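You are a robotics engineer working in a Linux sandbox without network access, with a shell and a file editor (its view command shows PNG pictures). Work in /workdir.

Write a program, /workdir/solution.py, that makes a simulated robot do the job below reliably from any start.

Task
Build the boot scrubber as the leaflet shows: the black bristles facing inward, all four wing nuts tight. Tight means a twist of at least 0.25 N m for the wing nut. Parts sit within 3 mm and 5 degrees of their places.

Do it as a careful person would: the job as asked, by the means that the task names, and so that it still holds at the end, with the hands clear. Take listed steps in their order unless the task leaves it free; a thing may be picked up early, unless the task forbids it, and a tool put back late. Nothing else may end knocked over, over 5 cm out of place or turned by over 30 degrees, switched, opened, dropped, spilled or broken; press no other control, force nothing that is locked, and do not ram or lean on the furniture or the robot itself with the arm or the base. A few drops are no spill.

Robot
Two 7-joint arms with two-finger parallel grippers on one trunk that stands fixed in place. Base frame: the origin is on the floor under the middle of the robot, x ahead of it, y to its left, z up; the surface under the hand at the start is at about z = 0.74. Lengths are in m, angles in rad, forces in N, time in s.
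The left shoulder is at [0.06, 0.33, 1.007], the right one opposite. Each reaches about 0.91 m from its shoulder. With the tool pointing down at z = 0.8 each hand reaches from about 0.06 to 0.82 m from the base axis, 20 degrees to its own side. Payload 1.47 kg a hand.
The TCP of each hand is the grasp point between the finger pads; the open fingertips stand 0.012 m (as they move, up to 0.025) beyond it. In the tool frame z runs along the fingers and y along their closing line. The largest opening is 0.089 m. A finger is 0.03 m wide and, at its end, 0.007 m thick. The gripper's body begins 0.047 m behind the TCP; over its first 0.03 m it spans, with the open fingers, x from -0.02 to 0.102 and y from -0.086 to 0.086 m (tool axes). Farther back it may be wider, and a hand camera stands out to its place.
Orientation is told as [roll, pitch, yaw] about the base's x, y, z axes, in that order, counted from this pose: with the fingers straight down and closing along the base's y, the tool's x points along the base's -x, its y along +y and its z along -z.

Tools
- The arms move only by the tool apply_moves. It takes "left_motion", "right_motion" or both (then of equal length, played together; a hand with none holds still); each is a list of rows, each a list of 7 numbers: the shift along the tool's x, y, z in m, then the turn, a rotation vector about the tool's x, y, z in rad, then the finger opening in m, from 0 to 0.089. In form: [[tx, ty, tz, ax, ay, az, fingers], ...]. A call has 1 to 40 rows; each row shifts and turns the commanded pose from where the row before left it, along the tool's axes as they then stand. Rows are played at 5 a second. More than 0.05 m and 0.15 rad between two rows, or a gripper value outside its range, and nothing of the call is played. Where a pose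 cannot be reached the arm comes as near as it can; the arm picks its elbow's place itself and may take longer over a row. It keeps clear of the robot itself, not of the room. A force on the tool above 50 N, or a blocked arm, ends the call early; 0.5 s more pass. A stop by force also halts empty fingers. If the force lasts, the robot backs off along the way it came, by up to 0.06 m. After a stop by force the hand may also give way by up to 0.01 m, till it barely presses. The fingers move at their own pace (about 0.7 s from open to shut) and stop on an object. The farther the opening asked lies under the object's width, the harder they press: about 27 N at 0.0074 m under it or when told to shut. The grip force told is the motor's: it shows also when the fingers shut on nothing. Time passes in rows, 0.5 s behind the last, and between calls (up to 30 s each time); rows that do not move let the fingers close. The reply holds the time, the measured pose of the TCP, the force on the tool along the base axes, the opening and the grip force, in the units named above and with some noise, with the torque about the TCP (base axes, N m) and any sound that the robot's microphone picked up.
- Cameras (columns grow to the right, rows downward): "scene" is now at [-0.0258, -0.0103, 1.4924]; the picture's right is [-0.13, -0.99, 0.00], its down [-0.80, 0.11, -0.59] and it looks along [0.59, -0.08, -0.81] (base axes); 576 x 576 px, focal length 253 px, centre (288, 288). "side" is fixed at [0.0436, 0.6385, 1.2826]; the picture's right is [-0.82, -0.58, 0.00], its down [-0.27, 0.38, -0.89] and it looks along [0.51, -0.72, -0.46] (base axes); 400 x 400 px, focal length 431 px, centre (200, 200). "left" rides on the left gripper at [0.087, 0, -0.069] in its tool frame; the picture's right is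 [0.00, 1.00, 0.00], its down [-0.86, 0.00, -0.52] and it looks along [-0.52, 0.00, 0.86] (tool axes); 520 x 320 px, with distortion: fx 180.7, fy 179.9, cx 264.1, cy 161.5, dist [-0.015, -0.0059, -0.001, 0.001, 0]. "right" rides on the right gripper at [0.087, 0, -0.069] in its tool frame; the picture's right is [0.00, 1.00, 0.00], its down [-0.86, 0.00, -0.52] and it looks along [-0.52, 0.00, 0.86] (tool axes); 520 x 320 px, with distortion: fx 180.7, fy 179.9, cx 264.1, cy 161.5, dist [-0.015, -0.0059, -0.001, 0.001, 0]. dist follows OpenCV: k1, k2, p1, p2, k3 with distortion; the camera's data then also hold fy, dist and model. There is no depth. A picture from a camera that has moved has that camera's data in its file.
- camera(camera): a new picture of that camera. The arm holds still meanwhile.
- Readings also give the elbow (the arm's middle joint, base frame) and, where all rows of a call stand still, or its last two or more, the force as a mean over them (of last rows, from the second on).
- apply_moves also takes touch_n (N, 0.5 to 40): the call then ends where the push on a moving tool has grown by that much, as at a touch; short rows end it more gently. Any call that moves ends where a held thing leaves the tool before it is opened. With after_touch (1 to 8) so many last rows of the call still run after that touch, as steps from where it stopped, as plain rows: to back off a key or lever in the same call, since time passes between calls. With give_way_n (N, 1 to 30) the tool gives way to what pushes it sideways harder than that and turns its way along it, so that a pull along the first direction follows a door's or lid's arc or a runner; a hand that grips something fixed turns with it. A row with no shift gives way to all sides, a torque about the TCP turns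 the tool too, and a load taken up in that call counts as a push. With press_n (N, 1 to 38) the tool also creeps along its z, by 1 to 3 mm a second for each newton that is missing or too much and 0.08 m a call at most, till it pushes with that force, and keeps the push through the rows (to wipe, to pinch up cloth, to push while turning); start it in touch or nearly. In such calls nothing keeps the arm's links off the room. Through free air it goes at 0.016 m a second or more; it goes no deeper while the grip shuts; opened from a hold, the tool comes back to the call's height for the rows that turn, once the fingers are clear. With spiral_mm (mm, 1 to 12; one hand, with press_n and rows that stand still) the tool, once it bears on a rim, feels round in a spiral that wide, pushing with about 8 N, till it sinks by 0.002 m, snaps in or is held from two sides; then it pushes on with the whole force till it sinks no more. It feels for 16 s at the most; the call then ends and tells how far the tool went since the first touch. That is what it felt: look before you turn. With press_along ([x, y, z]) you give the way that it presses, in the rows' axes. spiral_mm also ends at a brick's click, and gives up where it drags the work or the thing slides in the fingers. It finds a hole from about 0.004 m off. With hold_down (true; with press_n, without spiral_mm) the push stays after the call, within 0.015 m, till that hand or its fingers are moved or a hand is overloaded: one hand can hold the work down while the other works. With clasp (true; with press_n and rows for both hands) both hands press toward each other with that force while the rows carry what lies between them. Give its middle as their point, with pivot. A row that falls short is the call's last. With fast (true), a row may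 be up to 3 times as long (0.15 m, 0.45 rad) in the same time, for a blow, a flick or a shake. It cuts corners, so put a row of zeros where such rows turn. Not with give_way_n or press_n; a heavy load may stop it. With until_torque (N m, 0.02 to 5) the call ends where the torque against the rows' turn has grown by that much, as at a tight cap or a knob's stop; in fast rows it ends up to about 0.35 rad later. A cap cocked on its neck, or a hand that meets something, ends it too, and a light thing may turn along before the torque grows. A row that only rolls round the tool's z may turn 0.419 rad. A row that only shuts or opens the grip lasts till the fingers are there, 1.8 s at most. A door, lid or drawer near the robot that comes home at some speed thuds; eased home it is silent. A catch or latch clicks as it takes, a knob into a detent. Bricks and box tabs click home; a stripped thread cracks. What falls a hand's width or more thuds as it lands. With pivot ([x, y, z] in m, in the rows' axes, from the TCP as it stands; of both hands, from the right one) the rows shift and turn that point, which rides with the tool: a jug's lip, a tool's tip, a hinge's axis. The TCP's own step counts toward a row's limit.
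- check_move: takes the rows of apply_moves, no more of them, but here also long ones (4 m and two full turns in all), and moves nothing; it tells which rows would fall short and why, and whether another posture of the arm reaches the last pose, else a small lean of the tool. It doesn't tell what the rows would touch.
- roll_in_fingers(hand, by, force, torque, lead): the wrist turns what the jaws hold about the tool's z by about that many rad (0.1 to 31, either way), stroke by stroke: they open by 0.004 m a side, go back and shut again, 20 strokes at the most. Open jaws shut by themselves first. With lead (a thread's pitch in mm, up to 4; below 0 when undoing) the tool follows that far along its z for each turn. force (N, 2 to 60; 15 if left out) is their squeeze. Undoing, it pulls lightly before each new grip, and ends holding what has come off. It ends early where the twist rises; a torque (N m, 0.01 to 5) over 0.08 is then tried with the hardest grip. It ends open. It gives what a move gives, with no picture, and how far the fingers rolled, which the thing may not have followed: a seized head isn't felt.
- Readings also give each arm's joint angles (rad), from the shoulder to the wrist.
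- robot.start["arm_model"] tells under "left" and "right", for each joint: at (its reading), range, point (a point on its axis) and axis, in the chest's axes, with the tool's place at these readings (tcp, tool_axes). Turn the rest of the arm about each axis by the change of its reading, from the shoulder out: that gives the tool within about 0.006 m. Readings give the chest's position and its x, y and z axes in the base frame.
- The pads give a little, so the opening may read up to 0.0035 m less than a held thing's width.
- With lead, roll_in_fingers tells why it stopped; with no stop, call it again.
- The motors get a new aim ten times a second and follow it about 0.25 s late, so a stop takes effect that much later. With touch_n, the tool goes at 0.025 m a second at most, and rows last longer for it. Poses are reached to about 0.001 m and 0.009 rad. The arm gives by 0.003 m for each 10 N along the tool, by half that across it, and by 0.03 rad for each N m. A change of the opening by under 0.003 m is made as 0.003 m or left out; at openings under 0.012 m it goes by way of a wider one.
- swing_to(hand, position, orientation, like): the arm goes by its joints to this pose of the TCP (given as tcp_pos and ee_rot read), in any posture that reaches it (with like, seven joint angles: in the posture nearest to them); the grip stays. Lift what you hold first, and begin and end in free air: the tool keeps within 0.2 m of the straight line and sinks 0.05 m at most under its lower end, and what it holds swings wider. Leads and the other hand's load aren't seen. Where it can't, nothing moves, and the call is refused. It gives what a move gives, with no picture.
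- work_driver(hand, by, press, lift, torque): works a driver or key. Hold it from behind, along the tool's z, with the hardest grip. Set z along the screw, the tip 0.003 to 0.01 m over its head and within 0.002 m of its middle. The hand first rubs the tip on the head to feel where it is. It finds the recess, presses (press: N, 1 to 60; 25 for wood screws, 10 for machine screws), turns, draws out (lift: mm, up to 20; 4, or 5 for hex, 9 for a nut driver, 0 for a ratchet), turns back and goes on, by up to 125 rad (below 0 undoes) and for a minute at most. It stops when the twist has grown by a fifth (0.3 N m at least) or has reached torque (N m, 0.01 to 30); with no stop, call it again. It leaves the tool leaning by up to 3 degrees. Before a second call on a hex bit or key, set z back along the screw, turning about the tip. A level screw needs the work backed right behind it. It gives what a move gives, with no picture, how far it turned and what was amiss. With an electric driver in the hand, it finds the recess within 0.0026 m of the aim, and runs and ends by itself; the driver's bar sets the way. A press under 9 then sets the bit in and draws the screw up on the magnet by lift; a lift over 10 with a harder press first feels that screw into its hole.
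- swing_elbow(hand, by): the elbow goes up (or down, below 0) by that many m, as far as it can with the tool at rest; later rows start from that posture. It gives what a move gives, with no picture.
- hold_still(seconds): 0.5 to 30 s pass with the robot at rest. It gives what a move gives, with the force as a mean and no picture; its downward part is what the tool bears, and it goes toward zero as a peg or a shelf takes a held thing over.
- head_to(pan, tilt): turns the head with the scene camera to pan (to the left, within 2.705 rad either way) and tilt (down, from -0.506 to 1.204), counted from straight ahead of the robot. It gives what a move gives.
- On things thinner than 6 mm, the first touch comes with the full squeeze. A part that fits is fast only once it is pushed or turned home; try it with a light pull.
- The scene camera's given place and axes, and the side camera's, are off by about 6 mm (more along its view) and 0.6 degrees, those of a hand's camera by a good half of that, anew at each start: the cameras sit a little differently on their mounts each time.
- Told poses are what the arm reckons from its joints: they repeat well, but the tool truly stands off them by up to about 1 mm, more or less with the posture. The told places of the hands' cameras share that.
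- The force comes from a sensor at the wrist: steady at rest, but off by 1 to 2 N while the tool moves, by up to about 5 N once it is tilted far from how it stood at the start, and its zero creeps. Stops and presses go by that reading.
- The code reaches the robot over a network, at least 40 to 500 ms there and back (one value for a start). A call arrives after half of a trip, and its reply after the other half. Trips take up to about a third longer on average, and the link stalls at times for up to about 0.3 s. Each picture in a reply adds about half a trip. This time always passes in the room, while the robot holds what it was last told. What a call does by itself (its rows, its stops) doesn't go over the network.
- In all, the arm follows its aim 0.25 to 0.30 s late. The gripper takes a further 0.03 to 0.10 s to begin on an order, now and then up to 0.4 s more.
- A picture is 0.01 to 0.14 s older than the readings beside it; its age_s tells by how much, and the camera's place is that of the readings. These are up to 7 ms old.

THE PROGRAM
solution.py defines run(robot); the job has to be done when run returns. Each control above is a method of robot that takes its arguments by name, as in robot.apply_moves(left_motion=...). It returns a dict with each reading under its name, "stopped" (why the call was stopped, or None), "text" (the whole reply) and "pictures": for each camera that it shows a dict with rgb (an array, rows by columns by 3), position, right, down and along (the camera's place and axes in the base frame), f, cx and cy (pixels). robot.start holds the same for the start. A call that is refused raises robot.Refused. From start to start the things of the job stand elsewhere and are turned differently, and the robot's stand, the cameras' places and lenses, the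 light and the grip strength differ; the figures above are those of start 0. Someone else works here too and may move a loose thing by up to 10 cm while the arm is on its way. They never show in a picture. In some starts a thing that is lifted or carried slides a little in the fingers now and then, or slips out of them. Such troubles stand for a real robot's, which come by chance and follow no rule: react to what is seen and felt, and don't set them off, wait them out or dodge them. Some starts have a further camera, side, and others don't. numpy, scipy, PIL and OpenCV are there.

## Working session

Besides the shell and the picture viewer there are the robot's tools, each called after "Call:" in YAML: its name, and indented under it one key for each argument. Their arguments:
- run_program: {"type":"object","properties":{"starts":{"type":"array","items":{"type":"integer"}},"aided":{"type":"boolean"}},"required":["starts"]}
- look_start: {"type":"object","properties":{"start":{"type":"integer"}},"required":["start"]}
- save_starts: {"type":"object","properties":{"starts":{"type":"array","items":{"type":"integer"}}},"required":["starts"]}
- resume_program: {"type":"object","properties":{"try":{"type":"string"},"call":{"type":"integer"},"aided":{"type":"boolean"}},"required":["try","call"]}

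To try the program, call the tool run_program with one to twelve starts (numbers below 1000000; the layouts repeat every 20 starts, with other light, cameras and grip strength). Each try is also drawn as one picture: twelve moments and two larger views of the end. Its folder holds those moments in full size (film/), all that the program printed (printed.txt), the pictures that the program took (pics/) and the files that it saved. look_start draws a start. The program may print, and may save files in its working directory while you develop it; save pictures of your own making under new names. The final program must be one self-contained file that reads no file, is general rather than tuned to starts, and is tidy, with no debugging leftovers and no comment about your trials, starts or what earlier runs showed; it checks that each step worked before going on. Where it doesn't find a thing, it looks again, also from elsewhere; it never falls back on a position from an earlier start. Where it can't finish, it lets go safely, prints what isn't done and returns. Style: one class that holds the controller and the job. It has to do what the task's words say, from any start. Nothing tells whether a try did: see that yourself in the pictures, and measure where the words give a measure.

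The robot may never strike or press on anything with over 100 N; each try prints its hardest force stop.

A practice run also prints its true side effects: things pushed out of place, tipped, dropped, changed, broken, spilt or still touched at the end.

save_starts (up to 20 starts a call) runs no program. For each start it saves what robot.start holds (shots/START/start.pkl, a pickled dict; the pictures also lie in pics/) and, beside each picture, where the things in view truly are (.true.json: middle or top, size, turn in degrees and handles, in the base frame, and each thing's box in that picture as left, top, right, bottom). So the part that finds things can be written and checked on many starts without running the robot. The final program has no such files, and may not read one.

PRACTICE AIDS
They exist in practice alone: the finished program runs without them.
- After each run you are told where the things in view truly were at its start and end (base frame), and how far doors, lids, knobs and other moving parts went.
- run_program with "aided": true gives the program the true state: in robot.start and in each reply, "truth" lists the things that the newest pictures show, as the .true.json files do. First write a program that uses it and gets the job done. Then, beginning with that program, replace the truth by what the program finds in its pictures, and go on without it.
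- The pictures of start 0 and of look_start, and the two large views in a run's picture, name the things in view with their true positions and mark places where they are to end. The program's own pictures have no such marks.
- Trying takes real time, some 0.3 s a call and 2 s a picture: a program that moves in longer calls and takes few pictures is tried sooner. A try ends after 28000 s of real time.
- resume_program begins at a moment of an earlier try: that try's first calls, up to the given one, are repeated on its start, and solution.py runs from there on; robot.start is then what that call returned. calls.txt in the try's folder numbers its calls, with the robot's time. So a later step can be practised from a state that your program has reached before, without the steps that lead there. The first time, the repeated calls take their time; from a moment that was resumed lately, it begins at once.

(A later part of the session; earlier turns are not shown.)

```bash
cd /workdir/dev; cat src/00_head.py src/40_plan.py
```

```text
"""Builds the boot scrubber: sole brushes, mud bar, side brushes, then four wing nuts."""
import functools
import itertools
from types import SimpleNamespace as Record

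import cv2
import numpy as np
from scipy import ndimage
from scipy.optimize import least_squares
from scipy.spatial import KDTree
from scipy.spatial.transform import Rotation

TABLE = 0.74                        # height of the bench top
SIDE = {"left": 1, "right": -1}
OTHER = {"left": "right", "right": "left"}
UP = np.array([0.0, 0.0, 1.0])
HAND_DOWN = np.diag([-1.0, 1.0, -1.0])
CAMERA = np.array([0.087, 0.0, -0.069])         # a hand's camera, in the tool's axes

# How surfaces look. Bare steel is METAL where it mirrors the sky and MIRROR where it mirrors the bench.
BENCH, WOOD, FIBRE, BLACK, METAL, MIRROR, PLATE, ORANGE, PAPER, ROOM, UNSEEN = range(11)
# look, share; then against the bench: log brightness, spread; redness, its slope, spread; yellowness, spread
TINTS = [
    (BENCH, 0.8, 0.0, 0.16, 1.0, -0.35, 0.07, 0.0, 0.011),
    (BENCH, 0.2, -0.6, 0.45, 1.2, -0.35, 0.18, 0.0, 0.022),
    (WOOD, 0.5, 0.48, 0.17, 0.97, -1.2, 0.19, 0.058, 0.021),
    (WOOD, 0.3, -0.4, 0.4, 1.76, -0.65, 0.2, 0.067, 0.02),
    (WOOD, 0.2, -1.2, 0.35, 2.45, -0.55, 0.3, 0.096, 0.05),
    (FIBRE, 1.0, -0.65, 0.4, 1.85, -0.75, 0.28, 0.125, 0.046),
    (BLACK, 0.8, -2.0, 0.45, 0.1, 0.0, 0.22, 0.0, 0.04),
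    (BLACK, 0.2, -1.2, 0.5, 0.8, 0.0, 0.5, 0.0, 0.05),
    (METAL, 0.55, 0.5, 0.3, 0.08, -0.1, 0.17, 0.008, 0.015),
    (METAL, 0.45, -0.5, 0.5, 0.15, 0.0, 0.25, 0.04, 0.04),
    (MIRROR, 0.8, -0.65, 0.4, 1.1, -1.0, 0.4, 0.01, 0.027),
    (MIRROR, 0.2, -1.0, 0.5, 0.2, 0.0, 0.35, 0.06, 0.05),
    (PLATE, 0.85, -0.45, 0.35, -0.14, 0.0, 0.14, 0.092, 0.032),
    (PLATE, 0.15, -2.0, 0.5, 0.1, 0.0, 0.35, 0.09, 0.08),
    (ORANGE, 0.9, -0.05, 0.3, 1.42, -0.75, 0.18, 0.0, 0.018),
    (ORANGE, 0.1, -1.7, 0.35, 2.1, 0.0, 0.5, -0.1, 0.08),
    (PAPER, 0.6, 0.6, 0.25, 0.09, -0.1, 0.1, 0.02, 0.012),
    (PAPER, 0.4, -0.5, 0.6, 0.35, 0.1, 0.4, 0.035, 0.03),
]


# ---------------------------------------------------------------- poses

def spin(rotation_vector):
    if np.ndim(rotation_vector) == 1:
        return cv2.Rodrigues(np.array(rotation_vector, float))[0]
    return Rotation.from_rotvec(rotation_vector).as_matrix()


def pose(point=(0, 0, 0), axes=np.eye(3)):
    result = np.eye(4)
    result[:3, :3], result[:3, 3] = axes, point
    return result


def flat(x, y, z, yaw=0.0):
    return pose((x, y, z), spin(UP * yaw))


def shifted(place, by):
    return pose(place[:3, 3] + by, place[:3, :3])


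def nudged(place, change):
    """The pose shifted by change[:3] and turned by change[3:], both in its own axes."""
    return place @ pose(change[:3], spin(change[3:6]))


def carry(place, points):
    return points @ place[:3, :3].T + place[:3, 3]


def unit(vectors):
    return vectors / (np.linalg.norm(vectors, axis=-1, keepdims=True) + 1e-12)


def inverse(place):
    return pose(-place[:3, 3] @ place[:3, :3], place[:3, :3].T)


def tilt(place):
    return np.arccos(np.clip(place[2, 2], -1, 1))


def swing(start, end):
    """The smallest rotation vector that takes one direction to another."""
    normal = start[[1, 2, 0]] * end[[2, 0, 1]] - start[[2, 0, 1]] * end[[1, 2, 0]]
    return unit(normal) * np.arctan2(np.linalg.norm(normal), start @ end)


def gap(a, b):
    """Distance and angle between two poses."""
    cosine = (np.trace(a[:3, :3].T @ b[:3, :3]) - 1) / 2
    return np.linalg.norm(a[:3, 3] - b[:3, 3]), np.arccos(np.clip(cosine, -1, 1))


# ---------------------------------------------------------------- planning

BOTH_WAYS = (0, np.pi)
FLIP = pose(axes=HAND_DOWN)
MEETING = (0.46, 0, 0.96)           # where one hand passes a part to the other
PARKED = (-0.62, -0.86, 0.0, 2.49, 0.0, 1.52, -2.2)     # the joints of an arm that is out of the way, its elbow high
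SHORT = "out of reach"              # how a reply tells that the arm fell short
TOPS = {"frame": 0.012, "peg board": 0.008, "rest": 0.004}      # where other things can stand on these
THREAD = 0.008                      # how far a nut runs down its stud, from the first turn to the side brush
SPANNER, CLEAR = 0.022, 0.052       # openings at which the fingers push a nut's wings round, and pass them by
TIGHT = 0.45                        # the twist that a nut is pulled to, in N m
# Per kind, in the order of the leaflet. seats: the poses in the frame's axes by which each place can be taken.
# entry: how far above its seat a part first meets the frame; home: from where on it is guided and may be let go.
# anchor: the point to hold it by; offsets: other places along it. tips: how far the fingertips stay above its foot.
# spare, slack: the extra opening to take it and to let it go. axes: those of its own that the fingers can close
# along, the one for mounting first. landings: tilts in degrees from which it falls upright, or a step nearer to that.
PARTS = {
    "sole brush": Record(
        seats=[[flat(0, y, 0.012, yaw) for yaw in BOTH_WAYS] for y in (-0.031, 0.031)], entry=0.020, home=0.011,
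        anchor=(0, 0, 0.014), offsets=(0, 0.02, -0.02, 0.04, -0.04), tips=(0.021, 0.003), spare=0.024, slack=0.008,
        axes=(1, 2), landings=(0, 25, 45, 90, 125)),
    "mud bar": Record(
        seats=[[flat(-0.110, 0, 0.012, yaw + np.pi / 2) for yaw in BOTH_WAYS]], entry=0.050, home=0.024,
        anchor=(0, 0, 0.0225), offsets=(0, 0.018, -0.018, 0.036, -0.036), tips=(0.017, 0.026), spare=0.026,
        slack=0.008, axes=(1, 2), landings=(0,)),
    "side brush": Record(
        seats=[[flat(0, -0.105, 0.052)], [flat(0, 0.105, 0.052, np.pi)]], entry=0.056, home=0.028,
        anchor=(0, 0.01, 0.02), offsets=(0, 0.02, -0.02, 0.068, -0.068), tips=(0.006, 0.016, 0.028), spare=0.026,
        slack=0.014, axes=(1, 2), landings=(0, 15, 30)),
    "wing nut": Record(
        seats=[[flat(x, y, 0.092 + THREAD, yaw) for yaw in np.arange(12) * np.pi / 6]
               for x in (-0.065, 0.065) for y in (-0.105, 0.105)], entry=0.008, home=0.004,
        anchor=(0, 0, 0.015), offsets=(0,), tips=(0.004, 0.007, 0.010), spare=0.014, slack=0.013,
        axes=(0, 1), landings=(0, 15, 30, 90, 140)),
}


def middle_of(thing):
    return carry(thing.place, SHAPES[thing.kind].middle)


def right_way_up(kind, place):
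    """The mud bar and the side brush are the same upside down."""
    if kind in ("mud bar", "side brush") and place[2, 2] < 0:
        return place @ pose((0, 0, SHAPES[kind].size[2]), np.diag([-1.0, 1.0, -1.0]))
    return place


def laid_flat(kind, place):
    """The pose nearest to this one in which the thing lies on the bench with one of its axes plumb."""
    model, axis = SHAPES[kind], np.abs(place[2, :3]).argmax()
    axes = spin(swing(place[:3, axis] * np.sign(place[2, axis]), UP)) @ place[:3, :3]
    level = pose(carry(place, model.middle) - axes @ model.middle, axes)
    return shifted(level, UP * (TABLE - carry(level, model.corners)[:, 2].min()))


def shoulder(hand):
    return np.array([0.06, 0.33 * SIDE[hand], 1.007])


def spare_reach(points):
    """How far within the reach of the nearer arm these points of the bench lie."""
    return 0.77 - np.min([np.linalg.norm((points - shoulder(hand))[..., :2], axis=-1) for hand in SIDE], axis=0)


def arm_terms(hand, tool):
    """The wrist's place as seen from the shoulder, the tool's lean and yaw, and the twist of the last joint."""
    wrist = carry(tool, -0.247 * UP) - shoulder(hand)
    heading, lean = np.arctan2(wrist[1], wrist[0]), swing(-UP, tool[:3, 2])
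    ahead = spin(-lean) @ -tool[:3, 0]
    twist = (SIDE[hand] * (np.arctan2(ahead[1], ahead[0]) - heading) + 0.15) % (2 * np.pi) - 0.15
    return Record(wrist=wrist, radius=np.hypot(*wrist[:2]), limit=np.sqrt(max(0.642 ** 2 - wrist[2] ** 2, 0)) + 0.076,
                  outward=unit(wrist * (1, 1, 0)), lean=lean, twist=twist, yaw=heading + SIDE[hand] * twist)


def upright_tool(hand, point, twist):
    """The tool pointing down at a point, with that twist of the last joint."""
    yaw = np.arctan2(*(point - shoulder(hand))[1::-1]) + SIDE[hand] * twist
    return pose(point, spin(UP * yaw) @ HAND_DOWN)


def strain(hand, tool):
    """How awkward a pose is for the arm; infinite where it is out of reach or would straighten the wrist."""
    arm = arm_terms(hand, tool)
    if not (0.24 < arm.radius < arm.limit and 0.1 < arm.twist < 5.9 and arm.outward[0] > 0.3
            and tool[:3, 2] @ arm.outward < 0.3 + 2 * max(arm.radius - 0.5, 0)):
        return np.inf
    return (40 * max(arm.radius - arm.limit + 0.025, 0) + 3 * max(abs(arm.twist - 3) - 2.5, 0)
            + 2 * np.linalg.norm(arm.lean) + 3 * max(-SIDE[hand] * tool[1, 3], 0))


def within_reach(hand, tool):
    arm = arm_terms(hand, tool)
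    return shifted(tool, arm.outward * (np.clip(arm.radius, 0.25, arm.limit + 0.003) - arm.radius))


def eased(steps):
    """Shares of a way that set off and arrive gently, none more than 1 / steps beyond the one before."""
    count = int(np.pi / 2 * steps) + 1
    return (1 - np.cos(np.pi * np.arange(1, count + 1) / count)) / 2


def line(start, goal, step):
    """Poses on the shortest way from start to goal."""
    shift, turn = goal[:3, 3] - start[:3, 3], Rotation.from_matrix(goal[:3, :3] @ start[:3, :3].T).as_rotvec()
    return [pose(start[:3, 3] + s * shift, spin(s * turn) @ start[:3, :3])
            for s in eased(np.divide(gap(start, goal), (step, 0.1)).max())]


def route(hand, start, goal, step, turn):
    """Poses from start to goal that keep the last joint within its range."""
    one, two = arm_terms(hand, start), arm_terms(hand, goal)
    angle = abs(two.yaw - one.yaw) + np.linalg.norm(two.lean - one.lean)
    return [pose(start[:3, 3] * (1 - s) + goal[:3, 3] * s,
                 spin(one.lean * (1 - s) + two.lean * s) @ spin(UP * (one.yaw * (1 - s) + two.yaw * s)) @ HAND_DOWN)
            for s in eased(max(gap(start, goal)[0] / step, angle / turn))]


def rows_through(start, poses, width, longest=(0.048, 0.145)):
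    """Rows that lead the tool through the poses; a step that is too long for one row is split."""
    rows = []
    for a, b in zip([start, *poses], poses):
        count = int(np.divide(gap(a, b), longest).max()) + 1
        step = inverse(a) @ b
        turn = Rotation.from_matrix(step[:3, :3]).as_rotvec() / count
        rows += [[*(step[:3, 3] / count @ spin(turn * k)).tolist(), *turn.tolist(), float(np.clip(width, 0, 0.089))]
                 for k in range(count)]
    return rows


def cloud_of(things):
    return np.vstack([carry(thing.place, SHAPES[thing.kind].cloud) for thing in things]).astype(np.float32)


def fence(bench):
    """Points on two upright planes a little beyond the bench's ends, where walls may stand."""
    x, z = np.mgrid[0:0.9:0.04, TABLE:1.3:0.04].reshape(2, -1)
    planes = [np.c_[x, (offset + 0.13 - normal[0] * x) / normal[1], z]
              for normal, offset in zip(bench.normals, bench.offsets) if abs(normal[1]) > 0.7]
    return np.vstack(planes).astype(np.float32)


def room_for(solids, place, cloud, floor=True):
    """How far the solids, put at that place, keep from the cloud's points and the bench; 0.03 at most."""
    local = carry(inverse(place).astype(np.float32), cloud)
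    room = 0.03
    for solid in solids:
        low, high = solid.corners.min(0) - room, solid.corners.max(0) + room
        near = local[(local[:, 2] > low[2]) & (local[:, 2] < high[2])]
        near = near[np.all((near > low) & (near < high), 1)]
        room = min(room, -depth_in(solid, near).max(initial=-1))
        if floor:
            room = min(room, carry(place, solid.corners)[:, 2].min() - TABLE)
    return room


def crowding(tool, width, cloud):
    """The cost of having the hand at a pose: none with room to spare, infinite where it would run into something."""
    solids = hand_solids(round(width * 1000))
    fingers, body = room_for(solids[:4], tool, cloud, False), room_for(solids[4:], tool, cloud)
    if fingers < -0.002 or body < 0.001:
        return np.inf
    return 400 * max(0.005 - fingers, 0) + 150 * max(0.015 - body, 0)


def roomiest(options, width, cloud):
    """The cheapest option once the crowding at its last pose is counted in, or None."""
    best = Record(cost=np.inf)
    for option in sorted(options, key=lambda option: option.cost)[:80]:
        if option.cost >= best.cost:
            break
        option.cost += crowding(option.poses[-1], width, cloud) / 2
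        best = min(best, option, key=lambda option: option.cost)
    return best if best.cost < np.inf else None


def approaches(thing):
    """Ways to bring the hand to a thing: its pose at the pinch, the thing's axis that it closes along, a cost."""
    part, place = PARTS[thing.kind], thing.place
    leans, slides = (0, 0.2, -0.2, 0.4, -0.4), (0, 0.007, -0.007) if tilt(place) > 0.5 and 0 in part.axes else (0,)
    for axis, flip, lean, offset, slide in itertools.product(part.axes, (1, -1), leans, part.offsets, slides):
        own = place[:3, axis] * flip
        for closing in [own] * int(abs(own[2]) < 0.72) + [unit(own * (1, 1, 0))] * int(0.08 < abs(own[2]) < 0.45):
            approach = spin(closing * lean) @ unit(closing * closing[2] - UP)
            base = pose(carry(place, np.add(part.anchor, (offset, 0, 0))),
                        np.c_[np.cross(closing, approach), closing, approach])
            cost = 45 * abs(offset) + 60 * abs(slide) + abs(lean) + 0.3 * (closing is not own)
            yield base @ pose((slide, 0, 0)), axis, cost


def squared(hold, axis, width):
    """The hold once the shutting fingers have turned that axis of the thing onto their closing line."""
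    pinch = pose((0, 0, fingertip(width) - 0.008))
    turn = swing(hold[:3, axis] * np.sign(hold[1, axis]), np.array([0.0, 1.0, 0.0]))
    return pinch @ pose(axes=spin(turn)) @ inverse(pinch) @ hold


def grasps(thing):
    """The ways to take a thing: the tool's pose, the thing's pose in the shut hand, its width there, and a cost."""
    part, place = PARTS[thing.kind], thing.place
    cloud = carry(place, np.vstack([SHAPES[thing.kind].cloud, SHAPES[thing.kind].seams.points]))
    for base, axis, cost in approaches(thing):
        local = carry(inverse(base), cloud)
        window = local[abs(local[:, 0]) < 0.015]
        corner = 0.013 * abs(base[2, 0]) + (np.ptp(window[:, 1]) / 2 + 0.01) * abs(base[2, 1])
        room = base[2, 3] - carry(base, window)[:, 2].min() - corner
        for rank, tips in enumerate(part.tips):
            tips = np.clip(room - 0.008, 0.001, tips) if tilt(place) > 0.3 and not rank else tips
            depth = (room - tips) / -base[2, 2]
            pinched = window[window[:, 2] < depth - 0.002, 1]
            width = np.ptp(pinched) if len(pinched) > 3 else 0
            if not 0.003 < width < 0.075 or axis == 0 and depth < (0.0048 if abs(base[2, 0]) > 0.1 else 0.003):
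                continue
            shut = nudged(base, np.array([0, (pinched.min() + pinched.max()) / 2, depth - fingertip(width), 0, 0, 0]))
            tip, hold = pose((0, 0, fingertip(width))), squared(inverse(shut) @ place, axis, width)
            askews = (0,) if thing.kind == "wing nut" else (0, 0.18, -0.18)
            for askew, spare in itertools.product(askews, (part.spare, part.spare / 2)):
                yield Record(tool=shut @ tip @ pose(axes=spin((askew, 0, 0))) @ pose((0, 0, -0.006 * bool(askew)))
                             @ inverse(tip), hold=hold, width=width, axis=axis, low=tips < 0.002,
                             opening=min(width + spare, 0.089), bite=depth - window[:, 2].min(),
                             cost=cost + 0.7 * rank + 8 * abs(askew) + 0.6 * (spare < part.spare))


def scoops(nut):
    """Likewise for taking a nut however it lies, any way round: the shutting fingers turn it as they like."""
    cloud, wings, hub = carry(nut.place, SHAPES[nut.kind].cloud), np.arctan2(*nut.place[1::-1, 0]), 0.018
    for yaw, lean, slide, tips in itertools.product(np.arange(16) * np.pi / 8, (0, 0.25, -0.25, 0.5, -0.5),
                                                    (0, 0.007, -0.007), (0.001, 0.006, 0.012)):
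        base = pose(middle_of(nut), spin(UP * (wings + yaw)) @ spin((0, lean, 0)) @ HAND_DOWN) @ pose((slide, 0, 0))
        local = carry(inverse(base), cloud)
        depth = (base[2, 3] - cloud[:, 2].min() - tips - 0.013 * abs(base[2, 0])) / -base[2, 2]
        pinched = (abs(local[:, 0]) < 0.013) & (local[:, 2] < depth - 0.002)
        if pinched.mean() < 0.3:
            continue
        tool = base @ pose((0, (local[:, 1].min() + local[:, 1].max()) / 2, depth - fingertip(hub)))
        cost = 5 * (1 - pinched.mean()) + abs(lean) + 80 * abs(slide) + 0.8 * abs(np.sin(2 * yaw))
        for spare in (0.014, 0.007):
            yield Record(tool=tool, hold=inverse(tool) @ nut.place, width=hub, axis=None, low=tips < 0.002, bite=0,
                         opening=np.ptp(local[:, 1]) + spare, cost=cost + 0.6 * (spare < 0.01))
```

```bash
cd /workdir/dev; sed -n 1,330p src/50_job.py
```

```text
# ---------------------------------------------------------------- the controller and the job

class Scrubber:
    def __init__(self, robot):
        self.robot = robot
        self.readings = dict(robot.start)
        self.rng = np.random.default_rng(0)
        self.corrections = {name: np.zeros(6) for name in ("scene", "left", "right")}
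        self.bench = self.frame = None
        self.things = []                # everything believed to be on the bench; seat is set once a part is mounted
        self.frame_sure = False
        self.parked = set()
        self.misses = []                # tool poses at which a grasp came to nothing
        self.ruled_out = []             # points at which something looked like a part but could not be taken
        self.last_seen = shoulder("right")      # where a loose part was last seen; a search begins there
        self.undone = []                # what the job still lacks, in words

    # ------------------------------------------------------------ moving

    def call(self, control, **arguments):
        reply = getattr(self.robot, control)(**arguments)
        self.readings.update(reply)
        return reply

    def tool(self, hand):
        axes = Rotation.from_euler("xyz", self.readings[hand + "_ee_rot"]).as_matrix() @ HAND_DOWN
        return pose(self.readings[hand + "_tcp_pos"], axes)

    def width(self, hand):
        return self.readings[hand + "_width"]

    def play(self, hand, rows, **options):
        """Plays the rows; gives the reason if they were cut short."""
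        self.parked.discard(hand)
        for first in range(0, len(rows), 40):
            reply = self.call("apply_moves", **{hand + "_motion": rows[first:first + 40]}, **options)
            if reply["stopped"] or SHORT in reply["text"]:
                return reply["stopped"] or SHORT
        return None

    def follow(self, hand, poses, opening, **options):
        return self.play(hand, rows_through(self.tool(hand), [*poses, poses[-1]], opening), **options)

    def glide(self, hand, goal, opening, step=0.02, **options):
        return self.follow(hand, line(self.tool(hand), goal, step), opening, **options)

    def settle(self, hand, goal, opening):
        """Works off what is left between the tool and the goal."""
        for _ in range(2):
            distance, angle = gap(self.tool(hand), goal)
            if distance < 0.001 and angle < 0.011 or self.glide(hand, goal, opening):
                return

    def fingers(self, hand, *openings):
        self.play(hand, [[0, 0, 0, 0, 0, 0, float(np.clip(opening, 0, 0.089))] for opening in openings])

    def can_follow(self, hand, goals):
        """Whether the arm can pass through these poses."""
        self.take_turn(hand)
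        poses = [self.tool(hand)]
        for goal in goals:
            *way, last = route(hand, poses[-1], goal, 0.35, 1.2)
            poses += [*(within_reach(hand, point) for point in way), last]
        rows = rows_through(poses[0], poses[1:], self.width(hand), np.inf)
        try:
            return "short" not in self.robot.check_move(**{hand + "_motion": rows})["text"]
        except self.robot.Refused:
            return False

    def cloud(self, without=None):
        """Points of all that a hand has to keep clear of."""
        return np.vstack([cloud_of([thing for thing in self.things if thing is not without]), fence(self.bench)])

    def travel(self, hand, goal, opening, held=None):
        """Goes up, across and down to the goal, high enough to clear everything with the hand and what it holds.
        Tells whether it got there."""
        start, cloud = self.tool(hand), self.cloud(held) if self.things else np.zeros((0, 3))
        solids = hand_solids(round(1000 * (self.width(hand) if held else max(opening, self.width(hand)))))

        def room(tool):
            loads = [shifted(tool @ held.hold, -UP * sag) for sag in (0, 0.02)] if held else []
            rooms = [room_for(SHAPES[held.kind].hull, load, cloud) for load in loads]
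            return min([room_for(solids, tool, cloud[::2]), *rooms])

        for height in np.arange(min(start[2, 3], goal[2, 3]), 1.16, 0.012):
            over = [within_reach(hand, shifted(end, UP * max(height - end[2, 3], 0))) for end in (start, goal)]
            if all(room(within_reach(hand, tool)) > 0.016 for tool in [over[0], *route(hand, *over, 0.04, 0.4)]):
                break
        poses = [start]
        for corner in (*over, goal):
            if max(gap(poses[-1], corner)) > 0.0005:
                *way, last = route(hand, poses[-1], corner, 0.035 if held else 0.045, 0.13)
                poses += [*(within_reach(hand, tool) for tool in way), last]
        poses = poses[1:] or [goal]
        while poses and self.follow(hand, poses, opening) == SHORT:
            poses = poses[np.argmin([np.dot(gap(self.tool(hand), tool), (1, 0.2)) for tool in poses]) + 1:]
        if not held:
            self.raise_elbow(hand)
        return np.all(np.less(gap(self.tool(hand), goal), (0.02, 0.2)))

    def raise_elbow(self, hand):
        """Left to itself the elbow sinks outward, toward walls and the ends of the joints' ranges."""
        elbow, wrist = self.readings[hand + "_elbow"] - shoulder(hand), arm_terms(hand, self.tool(hand)).wrist
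        if abs(unit(np.cross(wrist, elbow))[2]) > 0.4:
            self.call("swing_elbow", hand=hand, by=0.3)

    def park(self, hand):
        """Draws the hand back and up, then swings the arm aside."""
        if hand in self.parked:
            return
        arm, aside = arm_terms(hand, self.tool(hand)), upright_tool(hand, (0.24, 0.48 * SIDE[hand], 1.05), 0.9)
        ahead = spin(UP * np.clip(np.arcsin(arm.outward[1]), -0.45, 0.45))[:, 0]
        self.travel(hand, upright_tool(hand, shoulder(hand) + 0.38 * ahead, np.clip(arm.twist, 0.6, 5.4)), 0.06)
        try:
            self.call("swing_to", hand=hand, position=aside[:3, 3].tolist(), like=list(PARKED),
                      orientation=Rotation.from_matrix(aside[:3, :3] @ HAND_DOWN).as_euler("xyz").tolist())
        except self.robot.Refused:
            self.travel(hand, aside, 0.06)
        self.parked.add(hand)

    def take_turn(self, hand):
        self.park(OTHER[hand])

    # ------------------------------------------------------------ seeing

    def look(self, camera):
        view = make_view(self.robot.camera(camera=camera)["pictures"][camera], self.corrections[camera])
        if camera in SIDE:
            mask_hand(view, self.tool(camera), self.width(camera))
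        return view

    def look_at_bench(self, tilt_down=0.95):
        for hand in sorted(SIDE, key=lambda hand: -SIDE[hand] * self.tool(hand)[1, 3]):
            self.park(hand)
        self.call("head_to", pan=0.0, tilt=tilt_down)
        return self.look("scene")

    def viewpoint(self, hand, point, twist):
        """The hand's pose as near above the point, and as near to that twist, as reach and room allow."""
        twists, cloud = sorted(np.arange(0.4, 5.7, 0.4), key=lambda other: abs(other - twist)), self.cloud()
        for rise, twist in itertools.product(np.arange(0, 0.25, 0.03), twists[:5]):
            tool = within_reach(hand, upright_tool(hand, point + UP * rise, twist))
            if room_for(hand_solids(70), tool, cloud) > 0.02:
                break
        return tool

    def look_from(self, hand, tool):
        self.take_turn(hand)
        self.travel(hand, tool, 0.07)
        return self.look(hand)

    def look_round(self, hand, thing, height):
        """Pictures of the thing's place from two sides, with as little as possible in the way."""
        point, now = middle_of(thing), arm_terms(hand, self.tool(hand)).twist
        far = np.linalg.norm(within_reach(hand, upright_tool(hand, point + UP * height, now))[:2, 3] - point[:2]) > 0.03
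        marks = point + 0.012 * spin(np.outer(np.arange(4) * np.pi / 2, UP))[:, 0]
        solids = [moved(solid, other.place) for other in self.things if other is not thing
                  and np.linalg.norm(middle_of(other) - point) < 0.3 for solid in SHAPES[other.kind].solids]

        @functools.cache
        def stand(twist, side):
            aside = upright_tool(hand, point, twist)[:3, 1] * 0.03 * side
            tool = self.viewpoint(hand, point + aside + UP * height, twist)
            return tool, hidden(marks, carry(tool, CAMERA), solids).mean()

        best = Record(cost=np.inf)
        pairs = [(abs(one - (0.6 if far else now)) / (2 if far else 8) + abs(two - 3) / 50, one, two)
                 for one in np.arange(0.6, 5.6, 0.4) for two in (one + 1.4, one - 1.4) if 0.3 < two < 5.7]
        for (cost, one, two), side in itertools.product(sorted(pairs), (1, -1)):
            if cost >= best.cost:
                break
            tools, covered = zip(stand(one, side), stand(two, -side))
            best = min(best, Record(cost=cost + 2 * sum(covered), tools=tools), key=lambda pair: pair.cost)
        return [self.look_from(hand, tool) for tool in best.tools]

    def floors_near(self, point, others, loose):
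        """Heights at which something near that point could rest."""
        tops = [thing.place[2, 3] + TOPS[thing.kind] for thing in others if thing.kind in TOPS
                and np.linalg.norm(cloud_of([thing])[:, :2] - point[:2], axis=1).min() < 0.05]
        if loose and others:
            cloud = cloud_of(others)
            near = cloud[(np.linalg.norm(cloud[:, :2] - point[:2], axis=1) < 0.09) & (cloud[:, 2] < TABLE + 0.11), 2]
            tops += [*self.rng.choice(near, 6)] if len(near) else []
        return np.array([TABLE] * max(len(tops), 1) + tops)

    def add_thing(self, kind, place):
        self.things.append(
            Record(kind=kind, place=right_way_up(kind, place), seat=None, hand=None, hold=None, failures=0))
        return self.things[-1]

    def loose(self, kind):
        return [thing for thing in self.things if thing.kind == kind and thing.seat is None]

    def forget(self, things):
        self.things = [thing for thing in self.things if not any(thing is other for other in things)]

    def spot(self, views, kinds, loose=False):
        """Notes where things of these kinds seem to be, the most convincing first."""
        kinds = list(kinds)
        while kinds:
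            finds = {kind: locate(views, SHAPES[kind], np.array([0.55, 0, TABLE + 0.02]), 0.9, self.bench, self.things,
                                  self.rng, [TABLE + 0.004 * (kind == "mud bar")], loose)
                     for kind in dict.fromkeys(kinds)}
            finds = {kind: find for kind, find in finds.items() if find and find.quality > 0.5}
            if not finds:
                return
            kind = max(finds, key=lambda kind: finds[kind].quality)
            self.add_thing(kind, finds[kind].place)
            kinds.remove(kind)

    def views_of_frame(self, hand):
        middle = middle_of(self.frame) * (1, 1, 0)
        stops = [(0.5, -0.09, 0.06, 0.93), (1.8, -0.02, -0.09, 0.98), (3.1, 0.0, 0.0, 0.91), (4.4, -0.08, -0.03, 0.91),
                 (5.6, -0.03, 0.09, 0.99)]
        return [self.look_from(hand, self.viewpoint(hand, middle + (x, y * SIDE[hand], z), twist))
                for twist, x, y, z in stops]

    def guess_frame(self, views, model):
        """The two poses, half a turn apart, in which the views may show the frame."""
        others = [thing for thing in self.things if thing is not self.frame and thing.seat is None]
        find = locate(views, model, middle_of(self.frame), 0.3, self.bench, others, self.rng, [TABLE])
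        return [find.place, find.place @ flat(-0.0252, 0, 0, np.pi)] if find else []

    def measure_frame(self, hand, known):
        """Measures the bare frame from several sides, and with it how the hand's camera sits on its mount."""
        views, model = self.views_of_frame(hand), SHAPES["frame"]
        shift, turn = (0.002, 0.005) if known else (0.01, 0.05)
        fits = [fit_edges(views, model, guess, [shift, shift, 0.0004, 0.001, 0.001, turn], (12, 8, 5, 3, 2, 1.5),
                          mount=(self.corrections[hand], [0.004, 0.004, 0.006, 0.008, 0.008, 0.008]))
                for guess in ([self.frame.place] if known else self.guess_frame(views, model))]
        place, support, correction = max(fits, key=lambda fit: fit[1], default=(None, 0, None))
        self.frame_sure = support >= 0.6
        if self.frame_sure:
            self.frame.place, self.corrections[hand] = place, correction
        return self.frame_sure

    def find_frame(self):
        """Looks for the frame, with all that is mounted on it, after it was not seen in its place."""
        back, nearer = inverse(self.frame.place), self.nearer_hand(middle_of(self.frame))
        model = shape([moved(solid, back @ thing.place) for thing in self.things
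                       if thing is self.frame or thing.seat is not None for solid in SHAPES[thing.kind].solids], 0.02)
        for camera in (nearer, OTHER[nearer], "scene", nearer):
            views = self.views_of_frame(camera) if camera in SIDE else [self.look_at_bench()]
            fits = [fit_edges(views, model, guess, [0.01, 0.01, 0, 0, 0, 0.05], (12, 8, 5, 3, 1.5))
                    for guess in (self.frame.place, *self.guess_frame(views, model))]
            place, support, _ = max(fits, key=lambda fit: fit[1])
            if support > 0.45:
                self.move_frame(place)
                self.frame_sure = camera in SIDE and self.track_frame(views)
            if self.frame_sure:
                return
        raise RuntimeError("the frame is not where it was")

    def move_frame(self, place):
        for thing in self.things:
            if thing.seat is not None:
                thing.place = place @ inverse(self.frame.place) @ thing.place
        self.frame.place = place

    def survey(self):
        """Finds the bench and all that is on it, and sets the three cameras right by the frame."""
        for tilt_down in (0.95, 0.85, 1.05):
            view = self.look_at_bench(tilt_down)
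            self.bench, self.things = find_bench(view), []
            if not self.bench:
                continue
            self.spot([view], ["leaflet"])
            self.spot([view], ["frame"])
            self.frame = next(iter(self.loose("frame")), None)
            if self.frame and self.measure_frame("left", False) and self.measure_frame("right", True):
                break
        else:
            raise RuntimeError("the frame was not found")
        view = self.look_at_bench(tilt_down)
        _, _, self.corrections["scene"] = fit_edges(
            [view], SHAPES["frame"], self.frame.place, np.zeros(6), (12, 8, 5, 3, 1.5),
            mount=(np.zeros(6), [0.006, 0.006, 0.012, 0.012, 0.012, 0.012]))
        self.bench, self.things = find_bench(view) or self.bench, [self.frame]
        if (place := find_hand_brush(view)) is not None:
            self.add_thing("hand brush", place)
        for kinds in (["leaflet"], ["sole brush", "side brush"] * 2, ["peg board"], ["rest with bar"]):
            self.spot([view], kinds)
        for rest in self.loose("rest with bar"):
            rest.kind = "rest"
            self.add_thing("mud bar", shifted(rest.place, UP * 0.004))
        self.spot([view], ["wing nut"] * 4)

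    def recognise(self, views, thing, radius, guesses):
        """The pose in which the close views show the thing, within that radius of its believed place, if they do."""
        kind, model, near = thing.kind, SHAPES[thing.kind], middle_of(thing)
        others = [other for other in self.things if other is not thing]
        screens = [other for other in others if other.kind not in ("leaflet", "wing nut")]
        taken = self.ruled_out + [middle_of(other) for other in others if other.kind == kind and other.seat is not None]
        step, clues = model.size[0] / 40 + 0.002, [evidence(view, model, self.bench, others) for view in views]

        def fitted(guess):
            plumb = np.abs(guess[2, :3]) > 0.9998
            loose = not plumb.any()
            spread = np.r_[np.where(plumb, 0.002, step + 0.001 * loose), np.where(plumb, 0.1, 0.15 * loose)]
            place, support, _ = fit_edges(views, model, guess, spread, (7, 4, 2.5, 1.5), screens, in_sight=0.45)
            middle = carry(place, model.middle)
            away = np.linalg.norm(middle - near)
            sunk = TABLE - 0.003 - carry(place, model.corners)[:, 2].min()
            support -= 0.45 * max(-0.3 - likeness(clues, model, place), 0)      # bristles bear out any outline
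            support *= all(np.linalg.norm(middle - point) > 0.015 for point in taken)
            merit = support - 0.07 * loose - 1.5 * away - 20 * max(sunk, 0)
            return Record(kind=kind, place=place, support=support, merit=merit)

        fits, tried = [fit for fit in map(fitted, guesses) if fit.support > 0.6], []
        for _ in range(3):
            finds = [locate(views, model, near, radius, self.bench, others + tried, self.rng,
                            self.floors_near(near, others, loose), loose) for loose in (False, True)]
            fresh = [fitted(find.place) for find in finds if find and find.quality > 0.4]
            best = max(fits + fresh, key=lambda fit: fit.merit, default=None)
            if best and best.support > 0.5:
                rivals = [best.place @ pose((x, 0, 0)) for x in (-1.5 * step, 1.5 * step)]
                rivals += [level for level in [laid_flat(kind, best.place)] if gap(level, best.place)[0] < 0.008]
                best = max([best, *map(fitted, rivals)], key=lambda fit: fit.merit + 0.02 * (fit is best))
                return right_way_up(kind, best.place)
            if not fresh:
                break
            tried.append(max(fresh, key=lambda fit: fit.merit))
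        return None

    def nearer_hand(self, point):
        return min(SIDE, key=lambda hand: np.linalg.norm(point - shoulder(hand)))

    def inspect(self, thing, hand=None):
        """Looks closely where the thing should be, and round it. Tells whether it is there, and notes how it lies."""
        point = middle_of(thing)
```

```bash
cd /workdir/dev; sed -n 330,640p src/50_job.py
```

```text
        point = middle_of(thing)
        if not hand or arm_terms(hand, upright_tool(hand, point, 3)).outward[0] < 0.42:     # too far across the body
            hand = self.nearer_hand(point)
        seen = self.look_for(thing, hand, 0.05)
        if seen and np.linalg.norm(middle_of(thing) - point) < 0.07:
            return True
        seen = seen or self.look_for(thing, hand, 0.16)
        return seen and self.look_for(thing, self.nearer_hand(middle_of(thing)), 0.04)

    def look_for(self, thing, hand, radius):
        point, length = middle_of(thing), SHAPES[thing.kind].size[0]
        views = self.look_round(hand, thing, 0.02 + 0.6 * radius + 0.35 * length)
        guesses = [thing.place]
        for other in self.loose("peg board") + self.loose("rest"):
            if np.linalg.norm(middle_of(other) - point) < 0.17:
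                self.track(other, views, 0.02)
        if np.linalg.norm(point - middle_of(self.frame)) < 0.17:
            self.frame_sure = self.track_frame(views)
            seats = [self.frame.place @ local for seat in self.free_seats(thing.kind)
                     for local in PARTS[thing.kind].seats[seat]]
            guesses += [seat for seat in seats if gap(seat, thing.place)[0] < 0.04 and gap(seat, thing.place)[1] < 1.6]
        place = self.recognise(views, thing, radius + length / 3, guesses)
        if place is not None:
            thing.place = place
            thing.failures *= np.linalg.norm(middle_of(thing) - point) < 0.04
            self.forget([other for other in self.loose(thing.kind) if other is not thing
                         and np.linalg.norm(middle_of(other) - middle_of(thing)) < 0.02])
        return place is not None

    def searches(self, kind):
        """Ever more thorough looks for a loose part: from the head, then from close by all over the bench."""
        for shift in (0, 0.07):
            self.spot([self.look_at_bench()], [kind] * 2, loose=bool(shift))
            yield
            grid = [np.array([x + shift, y + shift, TABLE])
                    for x in (0.29, 0.47, 0.65) for y in np.arange(-0.7, 0.7, 0.2)]
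            first = self.nearer_hand(self.last_seen)
            grid.sort(key=lambda point: np.linalg.norm(point - self.last_seen) + (self.nearer_hand(point) != first))
            for point in (point for point in grid if inside_bench(self.bench, point) > -0.03):
                thing = self.add_thing(kind, pose(point))
                if not self.look_for(thing, self.nearer_hand(point), 0.16):
                    self.forget([thing])
                yield
            self.ruled_out = []

    def find(self, kind, latest):
        """A loose part of that kind, seen from close by: the one that was handled last, if it is still about."""
        if latest:
            if self.inspect(latest, latest.hand):
                return latest
            self.forget([latest])
            self.spot([self.look_at_bench()], [kind], loose=True)
        for _ in itertools.chain([None], self.searches(kind)):
            while self.loose(kind):
                plans = [(self.plan_mounting(thing, False), thing) for thing in self.loose(kind)]
                plan, thing = min(plans, key=lambda pair: pair[0].cost if pair[0] else np.inf)
                if self.inspect(thing, plan and plan.hand):
                    return thing
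                self.forget([thing])
        raise RuntimeError(f"no loose {kind} was found")

    def track(self, thing, views, limit=0.008):
        """Follows small shifts of a lying thing in new pictures. Tells whether it is still there."""
        level = np.abs(thing.place[2, :3])
        spread = np.r_[0.003 * (1 - level) + 0.0003, 0.05 * level + 0.003]
        if thing.kind == "mud bar":     # its ends hardly show from above
            spread[0] = 0.0002
        screens = [other for other in self.things if other is not thing and other.kind not in ("leaflet", "wing nut")]
        place, support, _ = fit_edges(views, SHAPES[thing.kind], thing.place, spread, (900 * limit, 7, 3, 1.5), screens)
        if support < 0.5 or gap(place, thing.place)[0] > limit:
            return False
        thing.place = place
        return True

    def measure_hold(self, hand, thing, view):
        """Measures how the thing sits in the fingers, where it may have slid or swung. Tells whether it is seen."""
        if abs(self.width(hand) - thing.width) > 0.004:
            return False
        tool, model = self.tool(hand), SHAPES[thing.kind]
        held, closing = tool @ thing.hold, np.abs(thing.hold[1, :3])
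        if thing.kind == "mud bar" and closing[1] > 0.9:        # edge-on, only its place across the fingers shows
            thing.place = fit_edges([view], model, held, [0, 0.0005, 0, 0, 0, 0.003])[0]
            thing.hold = inverse(tool) @ thing.place
            return True
        pinch = tool @ pose((0, 0, fingertip(thing.width) - 0.008))

        def merit(fit):
            return fit[1] - 3 * gap(fit[0], held)[0]

        steady = np.r_[0.0002 + 0.003 * np.abs(held[2, :3]), np.full(3, 0.002)]
        fits = [fit_edges([view], model, shifted(held, -UP * sag), steady, (8, 4, 2.5, 1.5))[:2]
                for sag in (0, 0.006, 0.012, 0.019, -0.005)]
        if max(fits, key=merit)[1] < 0.75:
            free = np.r_[0.003 - 0.0027 * closing, 0.004 + 0.04 * closing]
            for shift, sag, swung in itertools.product((0, 0.008, -0.008, 0.02, -0.02), (0, 0.009, 0.02),
                                                       (0, 0.1, -0.1, 0.25, -0.25)):
                guess = pinch @ pose((shift, 0, sag), spin((0, swung, 0))) @ inverse(pinch) @ held
                place, support, _ = fit_edges([view], model, guess, free, (10, 5, 2.5, 1.5))
                fits.append((place, support - 0.15))
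        place, support = max(fits, key=merit)
        if support < 0.45:
            return False
        thing.place, thing.hold = place, inverse(tool) @ place
        return True

    def track_frame(self, views):
        """Follows small shifts of the frame in new pictures. Tells whether it is still there."""
        screens, best = [thing for thing in self.things if thing.kind in PARTS], (None, 0)
        changes = itertools.product((0, 0.008, -0.008), (0, 0.008, -0.008), (0, 0.05, -0.05))
        for x, y, yaw in sorted(changes, key=np.count_nonzero):
            fit = fit_edges(views, SHAPES["frame"], self.frame.place @ flat(x, y, 0, yaw),
                            [0.002, 0.002, 0, 0, 0, 0.006], (6, 3, 1.5), screens)
            best = max(best, fit, key=lambda fit: fit[1])
            if best[1] > 0.68:
                break
        if best[1] > 0.5:
            self.move_frame(best[0])
        return best[1] > 0.5

    # ------------------------------------------------------------ choosing grasps

    def free_seats(self, kind):
        taken = [thing.seat for thing in self.things if thing.kind == kind]
        return [seat for seat in range(len(PARTS[kind].seats)) if seat not in taken]

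    def cheapest(self, thing, follow_up, check=True, ways=grasps):
        """The cheapest grasp together with what follow_up makes of it: a record with a cost and poses, or None."""
        cloud, sequels, best = self.cloud(thing), {}, Record(cost=np.inf)
        cloud = cloud[np.linalg.norm(cloud - middle_of(thing), axis=1) < 0.35]
        options = [(grasp.cost + strain(hand, grasp.tool), hand, grasp) for grasp in ways(thing) for hand in SIDE]
        for cost, hand, grasp in sorted(options, key=lambda option: option[0]):
            key = hand, grasp.hold.tobytes()
            if cost >= best.cost or sequels.get(key, True) is None:
                continue
            cost += crowding(grasp.tool, grasp.opening, cloud)
            cost += sum(1.5 for miss in self.misses if np.all(np.less(gap(miss, grasp.tool), (0.0025, 0.1))))
            if cost < best.cost and key not in sequels:
                sequels[key] = follow_up(hand, grasp)
            if cost < best.cost and sequels[key] and cost + sequels[key].cost < best.cost and (
                    not check or self.can_follow(hand, [grasp.tool, *sequels[key].poses])):
                best = Record(**{**vars(sequels[key]), "cost": cost + sequels[key].cost}, hand=hand, grasp=grasp)
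        return best if best.cost < np.inf else None

    def seatings(self, thing):
        """A function that tells how a hand with a given grasp on the thing best puts it on a free seat."""
        part, cloud = PARTS[thing.kind], self.cloud(thing)
        seats = {hand: [seat for seat in self.free_seats(thing.kind) if self.serves(hand, thing.kind, seat, cloud)]
                 for hand in SIDE}

        def seating(hand, grasp):
            if grasp.axis != part.axes[0] or tilt(FLIP @ grasp.hold) > 0.55:
                return None
            options = []
            for seat, local in ((seat, local) for seat in seats[hand] for local in part.seats[seat]):
                tool = self.frame.place @ local @ inverse(grasp.hold)
                over = shifted(tool, UP * (part.entry + 0.004))
                cost = max(strain(hand, tool), strain(hand, over)) + 2 * gap(tool, grasp.tool)[0]
                cost += 0.1 * abs(arm_terms(hand, tool).twist - arm_terms(hand, grasp.tool).twist)
                options.append(Record(cost=cost, seat=seat, local=local, poses=[over, tool], onward=None))
            return roomiest(options, grasp.width + part.slack, cloud)

        return seating

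    def free_spots(self, thing):
        """Well spread points of the bench with room all round, each with a cost, the nearest first."""
        cloud = self.cloud(thing)
        spots = np.array(list(itertools.product(np.arange(0.25, 0.72, 0.025), np.arange(-0.6, 0.6, 0.025), [TABLE])))
        room = KDTree(cloud[cloud[:, 2] < TABLE + 0.1, :2]).query(spots[:, :2])[0]
        room = np.minimum(room, inside_bench(self.bench, spots)) - SHAPES[thing.kind].size[0] / 2
        costs = 3 * np.linalg.norm(spots - middle_of(thing), axis=1) + 60 * np.maximum(0.045 - room, 0)
        chosen = []
        for k in np.argsort(costs):
            if room[k] > 0.012 and all(np.linalg.norm(spots[k] - spot) > 0.06 for _, spot in chosen):
                chosen.append((costs[k], spots[k]))
        return chosen

    def landings(self, thing, as_it_lies=False):
        """Likewise for setting it down: upright or nearer to that, else in the open; if it is upright or is to stay
        as it lies, for a hand that can mount it."""
        part, cloud, model = PARTS[thing.kind], self.cloud(thing), SHAPES[thing.kind]
        spots, now = self.free_spots(thing), np.degrees(tilt(thing.place))
        attitudes = [(angle / 25 + 4 * (angle > 60), spin((sign * np.radians(angle), 0, 0)))
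                     for angle in part.landings if angle < now - 25 or not angle for sign in (1, -1)[:1 + bool(angle)]]
        if as_it_lies:
            attitudes = [(0, thing.place[:3, :3])]
        elif now > 8 and thing.kind != "wing nut" or thing.hold is not None:
            attitudes.append((20, thing.place[:3, :3]))
        if now < 8 or as_it_lies or thing.hold is not None:
            hands = {hand for hand in SIDE for seat in self.free_seats(thing.kind)
                     if self.serves(hand, thing.kind, seat, cloud)}
            spots = [(cost, spot) for cost, spot in spots if np.linalg.norm(spot - middle_of(thing)) > 0.05 and any(
                strain(hand, upright_tool(hand, spot + UP * 0.1, 3)) < 0.5 for hand in hands)]

        def landing(hand, grasp):
            opening, options = grasp.width + part.slack, []
            fingers = carry(inverse(grasp.hold), hand_points(opening))
            for cost, attitude in attitudes:
                foot = (model.corners @ attitude[2]).min()
                drop = max(foot - (fingers @ attitude[2]).min() + 0.001, 0)
                tool = pose(UP * (drop - foot) - attitude @ model.middle * (1, 1, 0), attitude) @ inverse(grasp.hold)
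                if drop < 0.008 and tool[2, 2] < -0.42:
                    options += [Record(cost=cost + 200 * drop + far + strain(hand, goal), seat=None, onward=None,
                                       poses=[shifted(goal, UP * 0.02), goal])
                                for far, spot in spots[:24] for yaw in np.arange(12) * np.pi / 6
                                for goal in [flat(*spot, yaw) @ tool]]
            return roomiest(options, opening, cloud)

        return landing

    def passings(self, thing):
        """Likewise for passing a long part that lies on its side to the other hand, which takes it the right way."""
        part, seating = PARTS[thing.kind], self.seatings(thing)
        takings = [grasp for grasp in grasps(Record(kind=thing.kind, place=np.eye(4)))
                   if grasp.axis == part.axes[0] and grasp.tool[2, 2] < -0.999 and grasp.opening > grasp.width + 0.02]

        def passing(hand, grasp):
            options = []
            for yaw, taking in itertools.product(BOTH_WAYS, takings):
                tool = pose(MEETING, spin((-SIDE[hand] * np.pi / 4, 0, 0)) @ spin(UP * yaw) @ HAND_DOWN)
                taker = tool @ grasp.hold @ inverse(taking.hold)
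                cost = taking.cost + strain(hand, tool) + strain(OTHER[hand], taker)
                if cost == np.inf or taker[2, 2] > -0.55:
                    continue
                giver = carry(tool, hand_points(grasp.opening))
                room = room_for(hand_solids(round(1000 * taking.opening)), taker, giver)
                if room > 0.018:
                    cost += 150 * (0.03 - room) + 4 * (not seating(OTHER[hand], taking))
                    options.append(Record(cost=cost, seat=None, poses=[tool], onward=taking))
            return min(options, key=lambda option: option.cost, default=None)

        return passing

    def plan_mounting(self, thing, check=True):
        return self.cheapest(thing, self.seatings(thing), check)

    def plan_detour(self, thing):
        """What to do with a part that cannot be put on a seat the way it lies."""
        on_its_side = thing.kind != "wing nut" and abs(thing.place[2, 2]) < 0.5
        return on_its_side and self.cheapest(thing, self.passings(thing)) or self.cheapest(thing, self.landings(thing))

    def plan_scoop(self, thing):
        """How to bring a nut out into the open, whichever way up."""
        return self.cheapest(thing, self.landings(thing, True), ways=scoops) if thing.kind == "wing nut" else None

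    def plan_move(self, thing):
        """The next move for a loose part. After a failed grasp it is first tried in another way."""
        if thing.failures >= 6:
            return None
        planners = [self.plan_scoop] * (thing.failures % 2) + [self.plan_mounting, self.plan_detour, self.plan_scoop]
        return next(filter(None, (planner(thing) for planner in planners)), None)

    def serves(self, hand, kind, seat, cloud):
        """Whether the hand can work at that seat."""
        if kind == "wing nut":
            return self.stroke_end(hand, seat, cloud) is not None
        over = (self.frame.place @ PARTS[kind].seats[seat][0])[:3, 3] + UP * 0.08
        return arm_terms(hand, upright_tool(hand, over, 3)).radius < 0.73

    def spanner_point(self, seat):
        """Where the TCP is while the fingers turn the nut on that stud."""
        return (self.frame.place @ PARTS["wing nut"].seats[seat][0])[:3, 3] + UP * (0.006 - THREAD + fingertip(SPANNER))

    def stroke_end(self, hand, seat, cloud):
        """The wrist's twist at the end of a tightening half turn on that stud, if the hand can make one."""
        point = self.spanner_point(seat)
        if strain(hand, upright_tool(hand, point + UP * 0.02, 3)) == np.inf:
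            return None
        tall = cloud[cloud[:, 2] > point[2] + 0.01]
        twists = 0.3 + np.arange(14) * np.pi / 8
        costs = [crowding(upright_tool(hand, point, twist), CLEAR, tall) for twist in twists]
        cost, low = min((max(costs[k:k + 9]) + 0.1 * abs(k - 3), twists[k]) for k in range(6))
        return low + np.pi * (hand == "right") if cost < np.inf else None

    # ------------------------------------------------------------ handling

    def pick(self, thing, plan):
        """Takes the thing as planned and lifts it. Tells whether it is held, and how is known."""
        hand, grasp = plan.hand, plan.grasp
        relative = inverse(thing.place) @ grasp.tool
        top = carry(inverse(grasp.tool) @ thing.place, SHAPES[thing.kind].corners)[:, 2].min()
        back = pose((0, 0, top - fingertip(grasp.opening) - 0.018))
        self.take_turn(hand)
        if not (self.travel(hand, within_reach(hand, grasp.tool @ back), grasp.opening)
                and self.track(thing, [self.look(hand)])):
            return False
        goal = thing.place @ relative
        near = goal @ pose((0, 0, back[2, 3] + 0.012))
        self.glide(hand, near, grasp.opening, touch_n=6)
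        self.settle(hand, near, grasp.opening)
        growth = fingertip(grasp.width) - fingertip(grasp.opening)      # the fingers get longer as they shut
        if grasp.low:
            touched = self.glide(hand, goal @ pose((0, 0, growth + 0.004)), grasp.opening, 0.005, touch_n=4)
        else:
            touched = self.glide(hand, goal, grasp.opening, 0.01, touch_n=6)
        short = (inverse(self.tool(hand)) @ goal)[2, 3]
        astray = np.abs(thing.place[2, :3]).max() < 0.985 and thing.kind != "wing nut"
        if touched and short > max(0.004, (grasp.bite - 0.01) * astray):
            self.glide(hand, within_reach(hand, goal @ back), grasp.opening)
            return False
        if grasp.low or touched and astray:
            goal = goal @ pose((0, 0, -0.0006 - max(short + growth, 0)))
        self.settle(hand, goal, grasp.opening)
        gently = np.arange(grasp.opening - 0.004, max(grasp.width - 0.008, 0.012), -0.004)
        self.fingers(hand, *(gently if grasp.low else ()), 0)           # on the bench a finger may ride up on it
        thing.hold = squared(inverse(self.tool(hand)) @ thing.place, grasp.axis, grasp.width) if astray else grasp.hold
        thing.width = grasp.width
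        thing.taken_at = None if astray or np.linalg.norm(middle_of(thing) - middle_of(self.frame)) < 0.14 else goal
        scooped = grasp.axis is None and self.width(hand) > 0.003
        if scooped or abs(self.width(hand) - grasp.width) < 0.004 + 0.2 * grasp.width * astray:
            thing.width = self.width(hand)
            self.glide(hand, within_reach(hand, shifted(self.tool(hand), UP * 0.02)), 0, 0.008)
```

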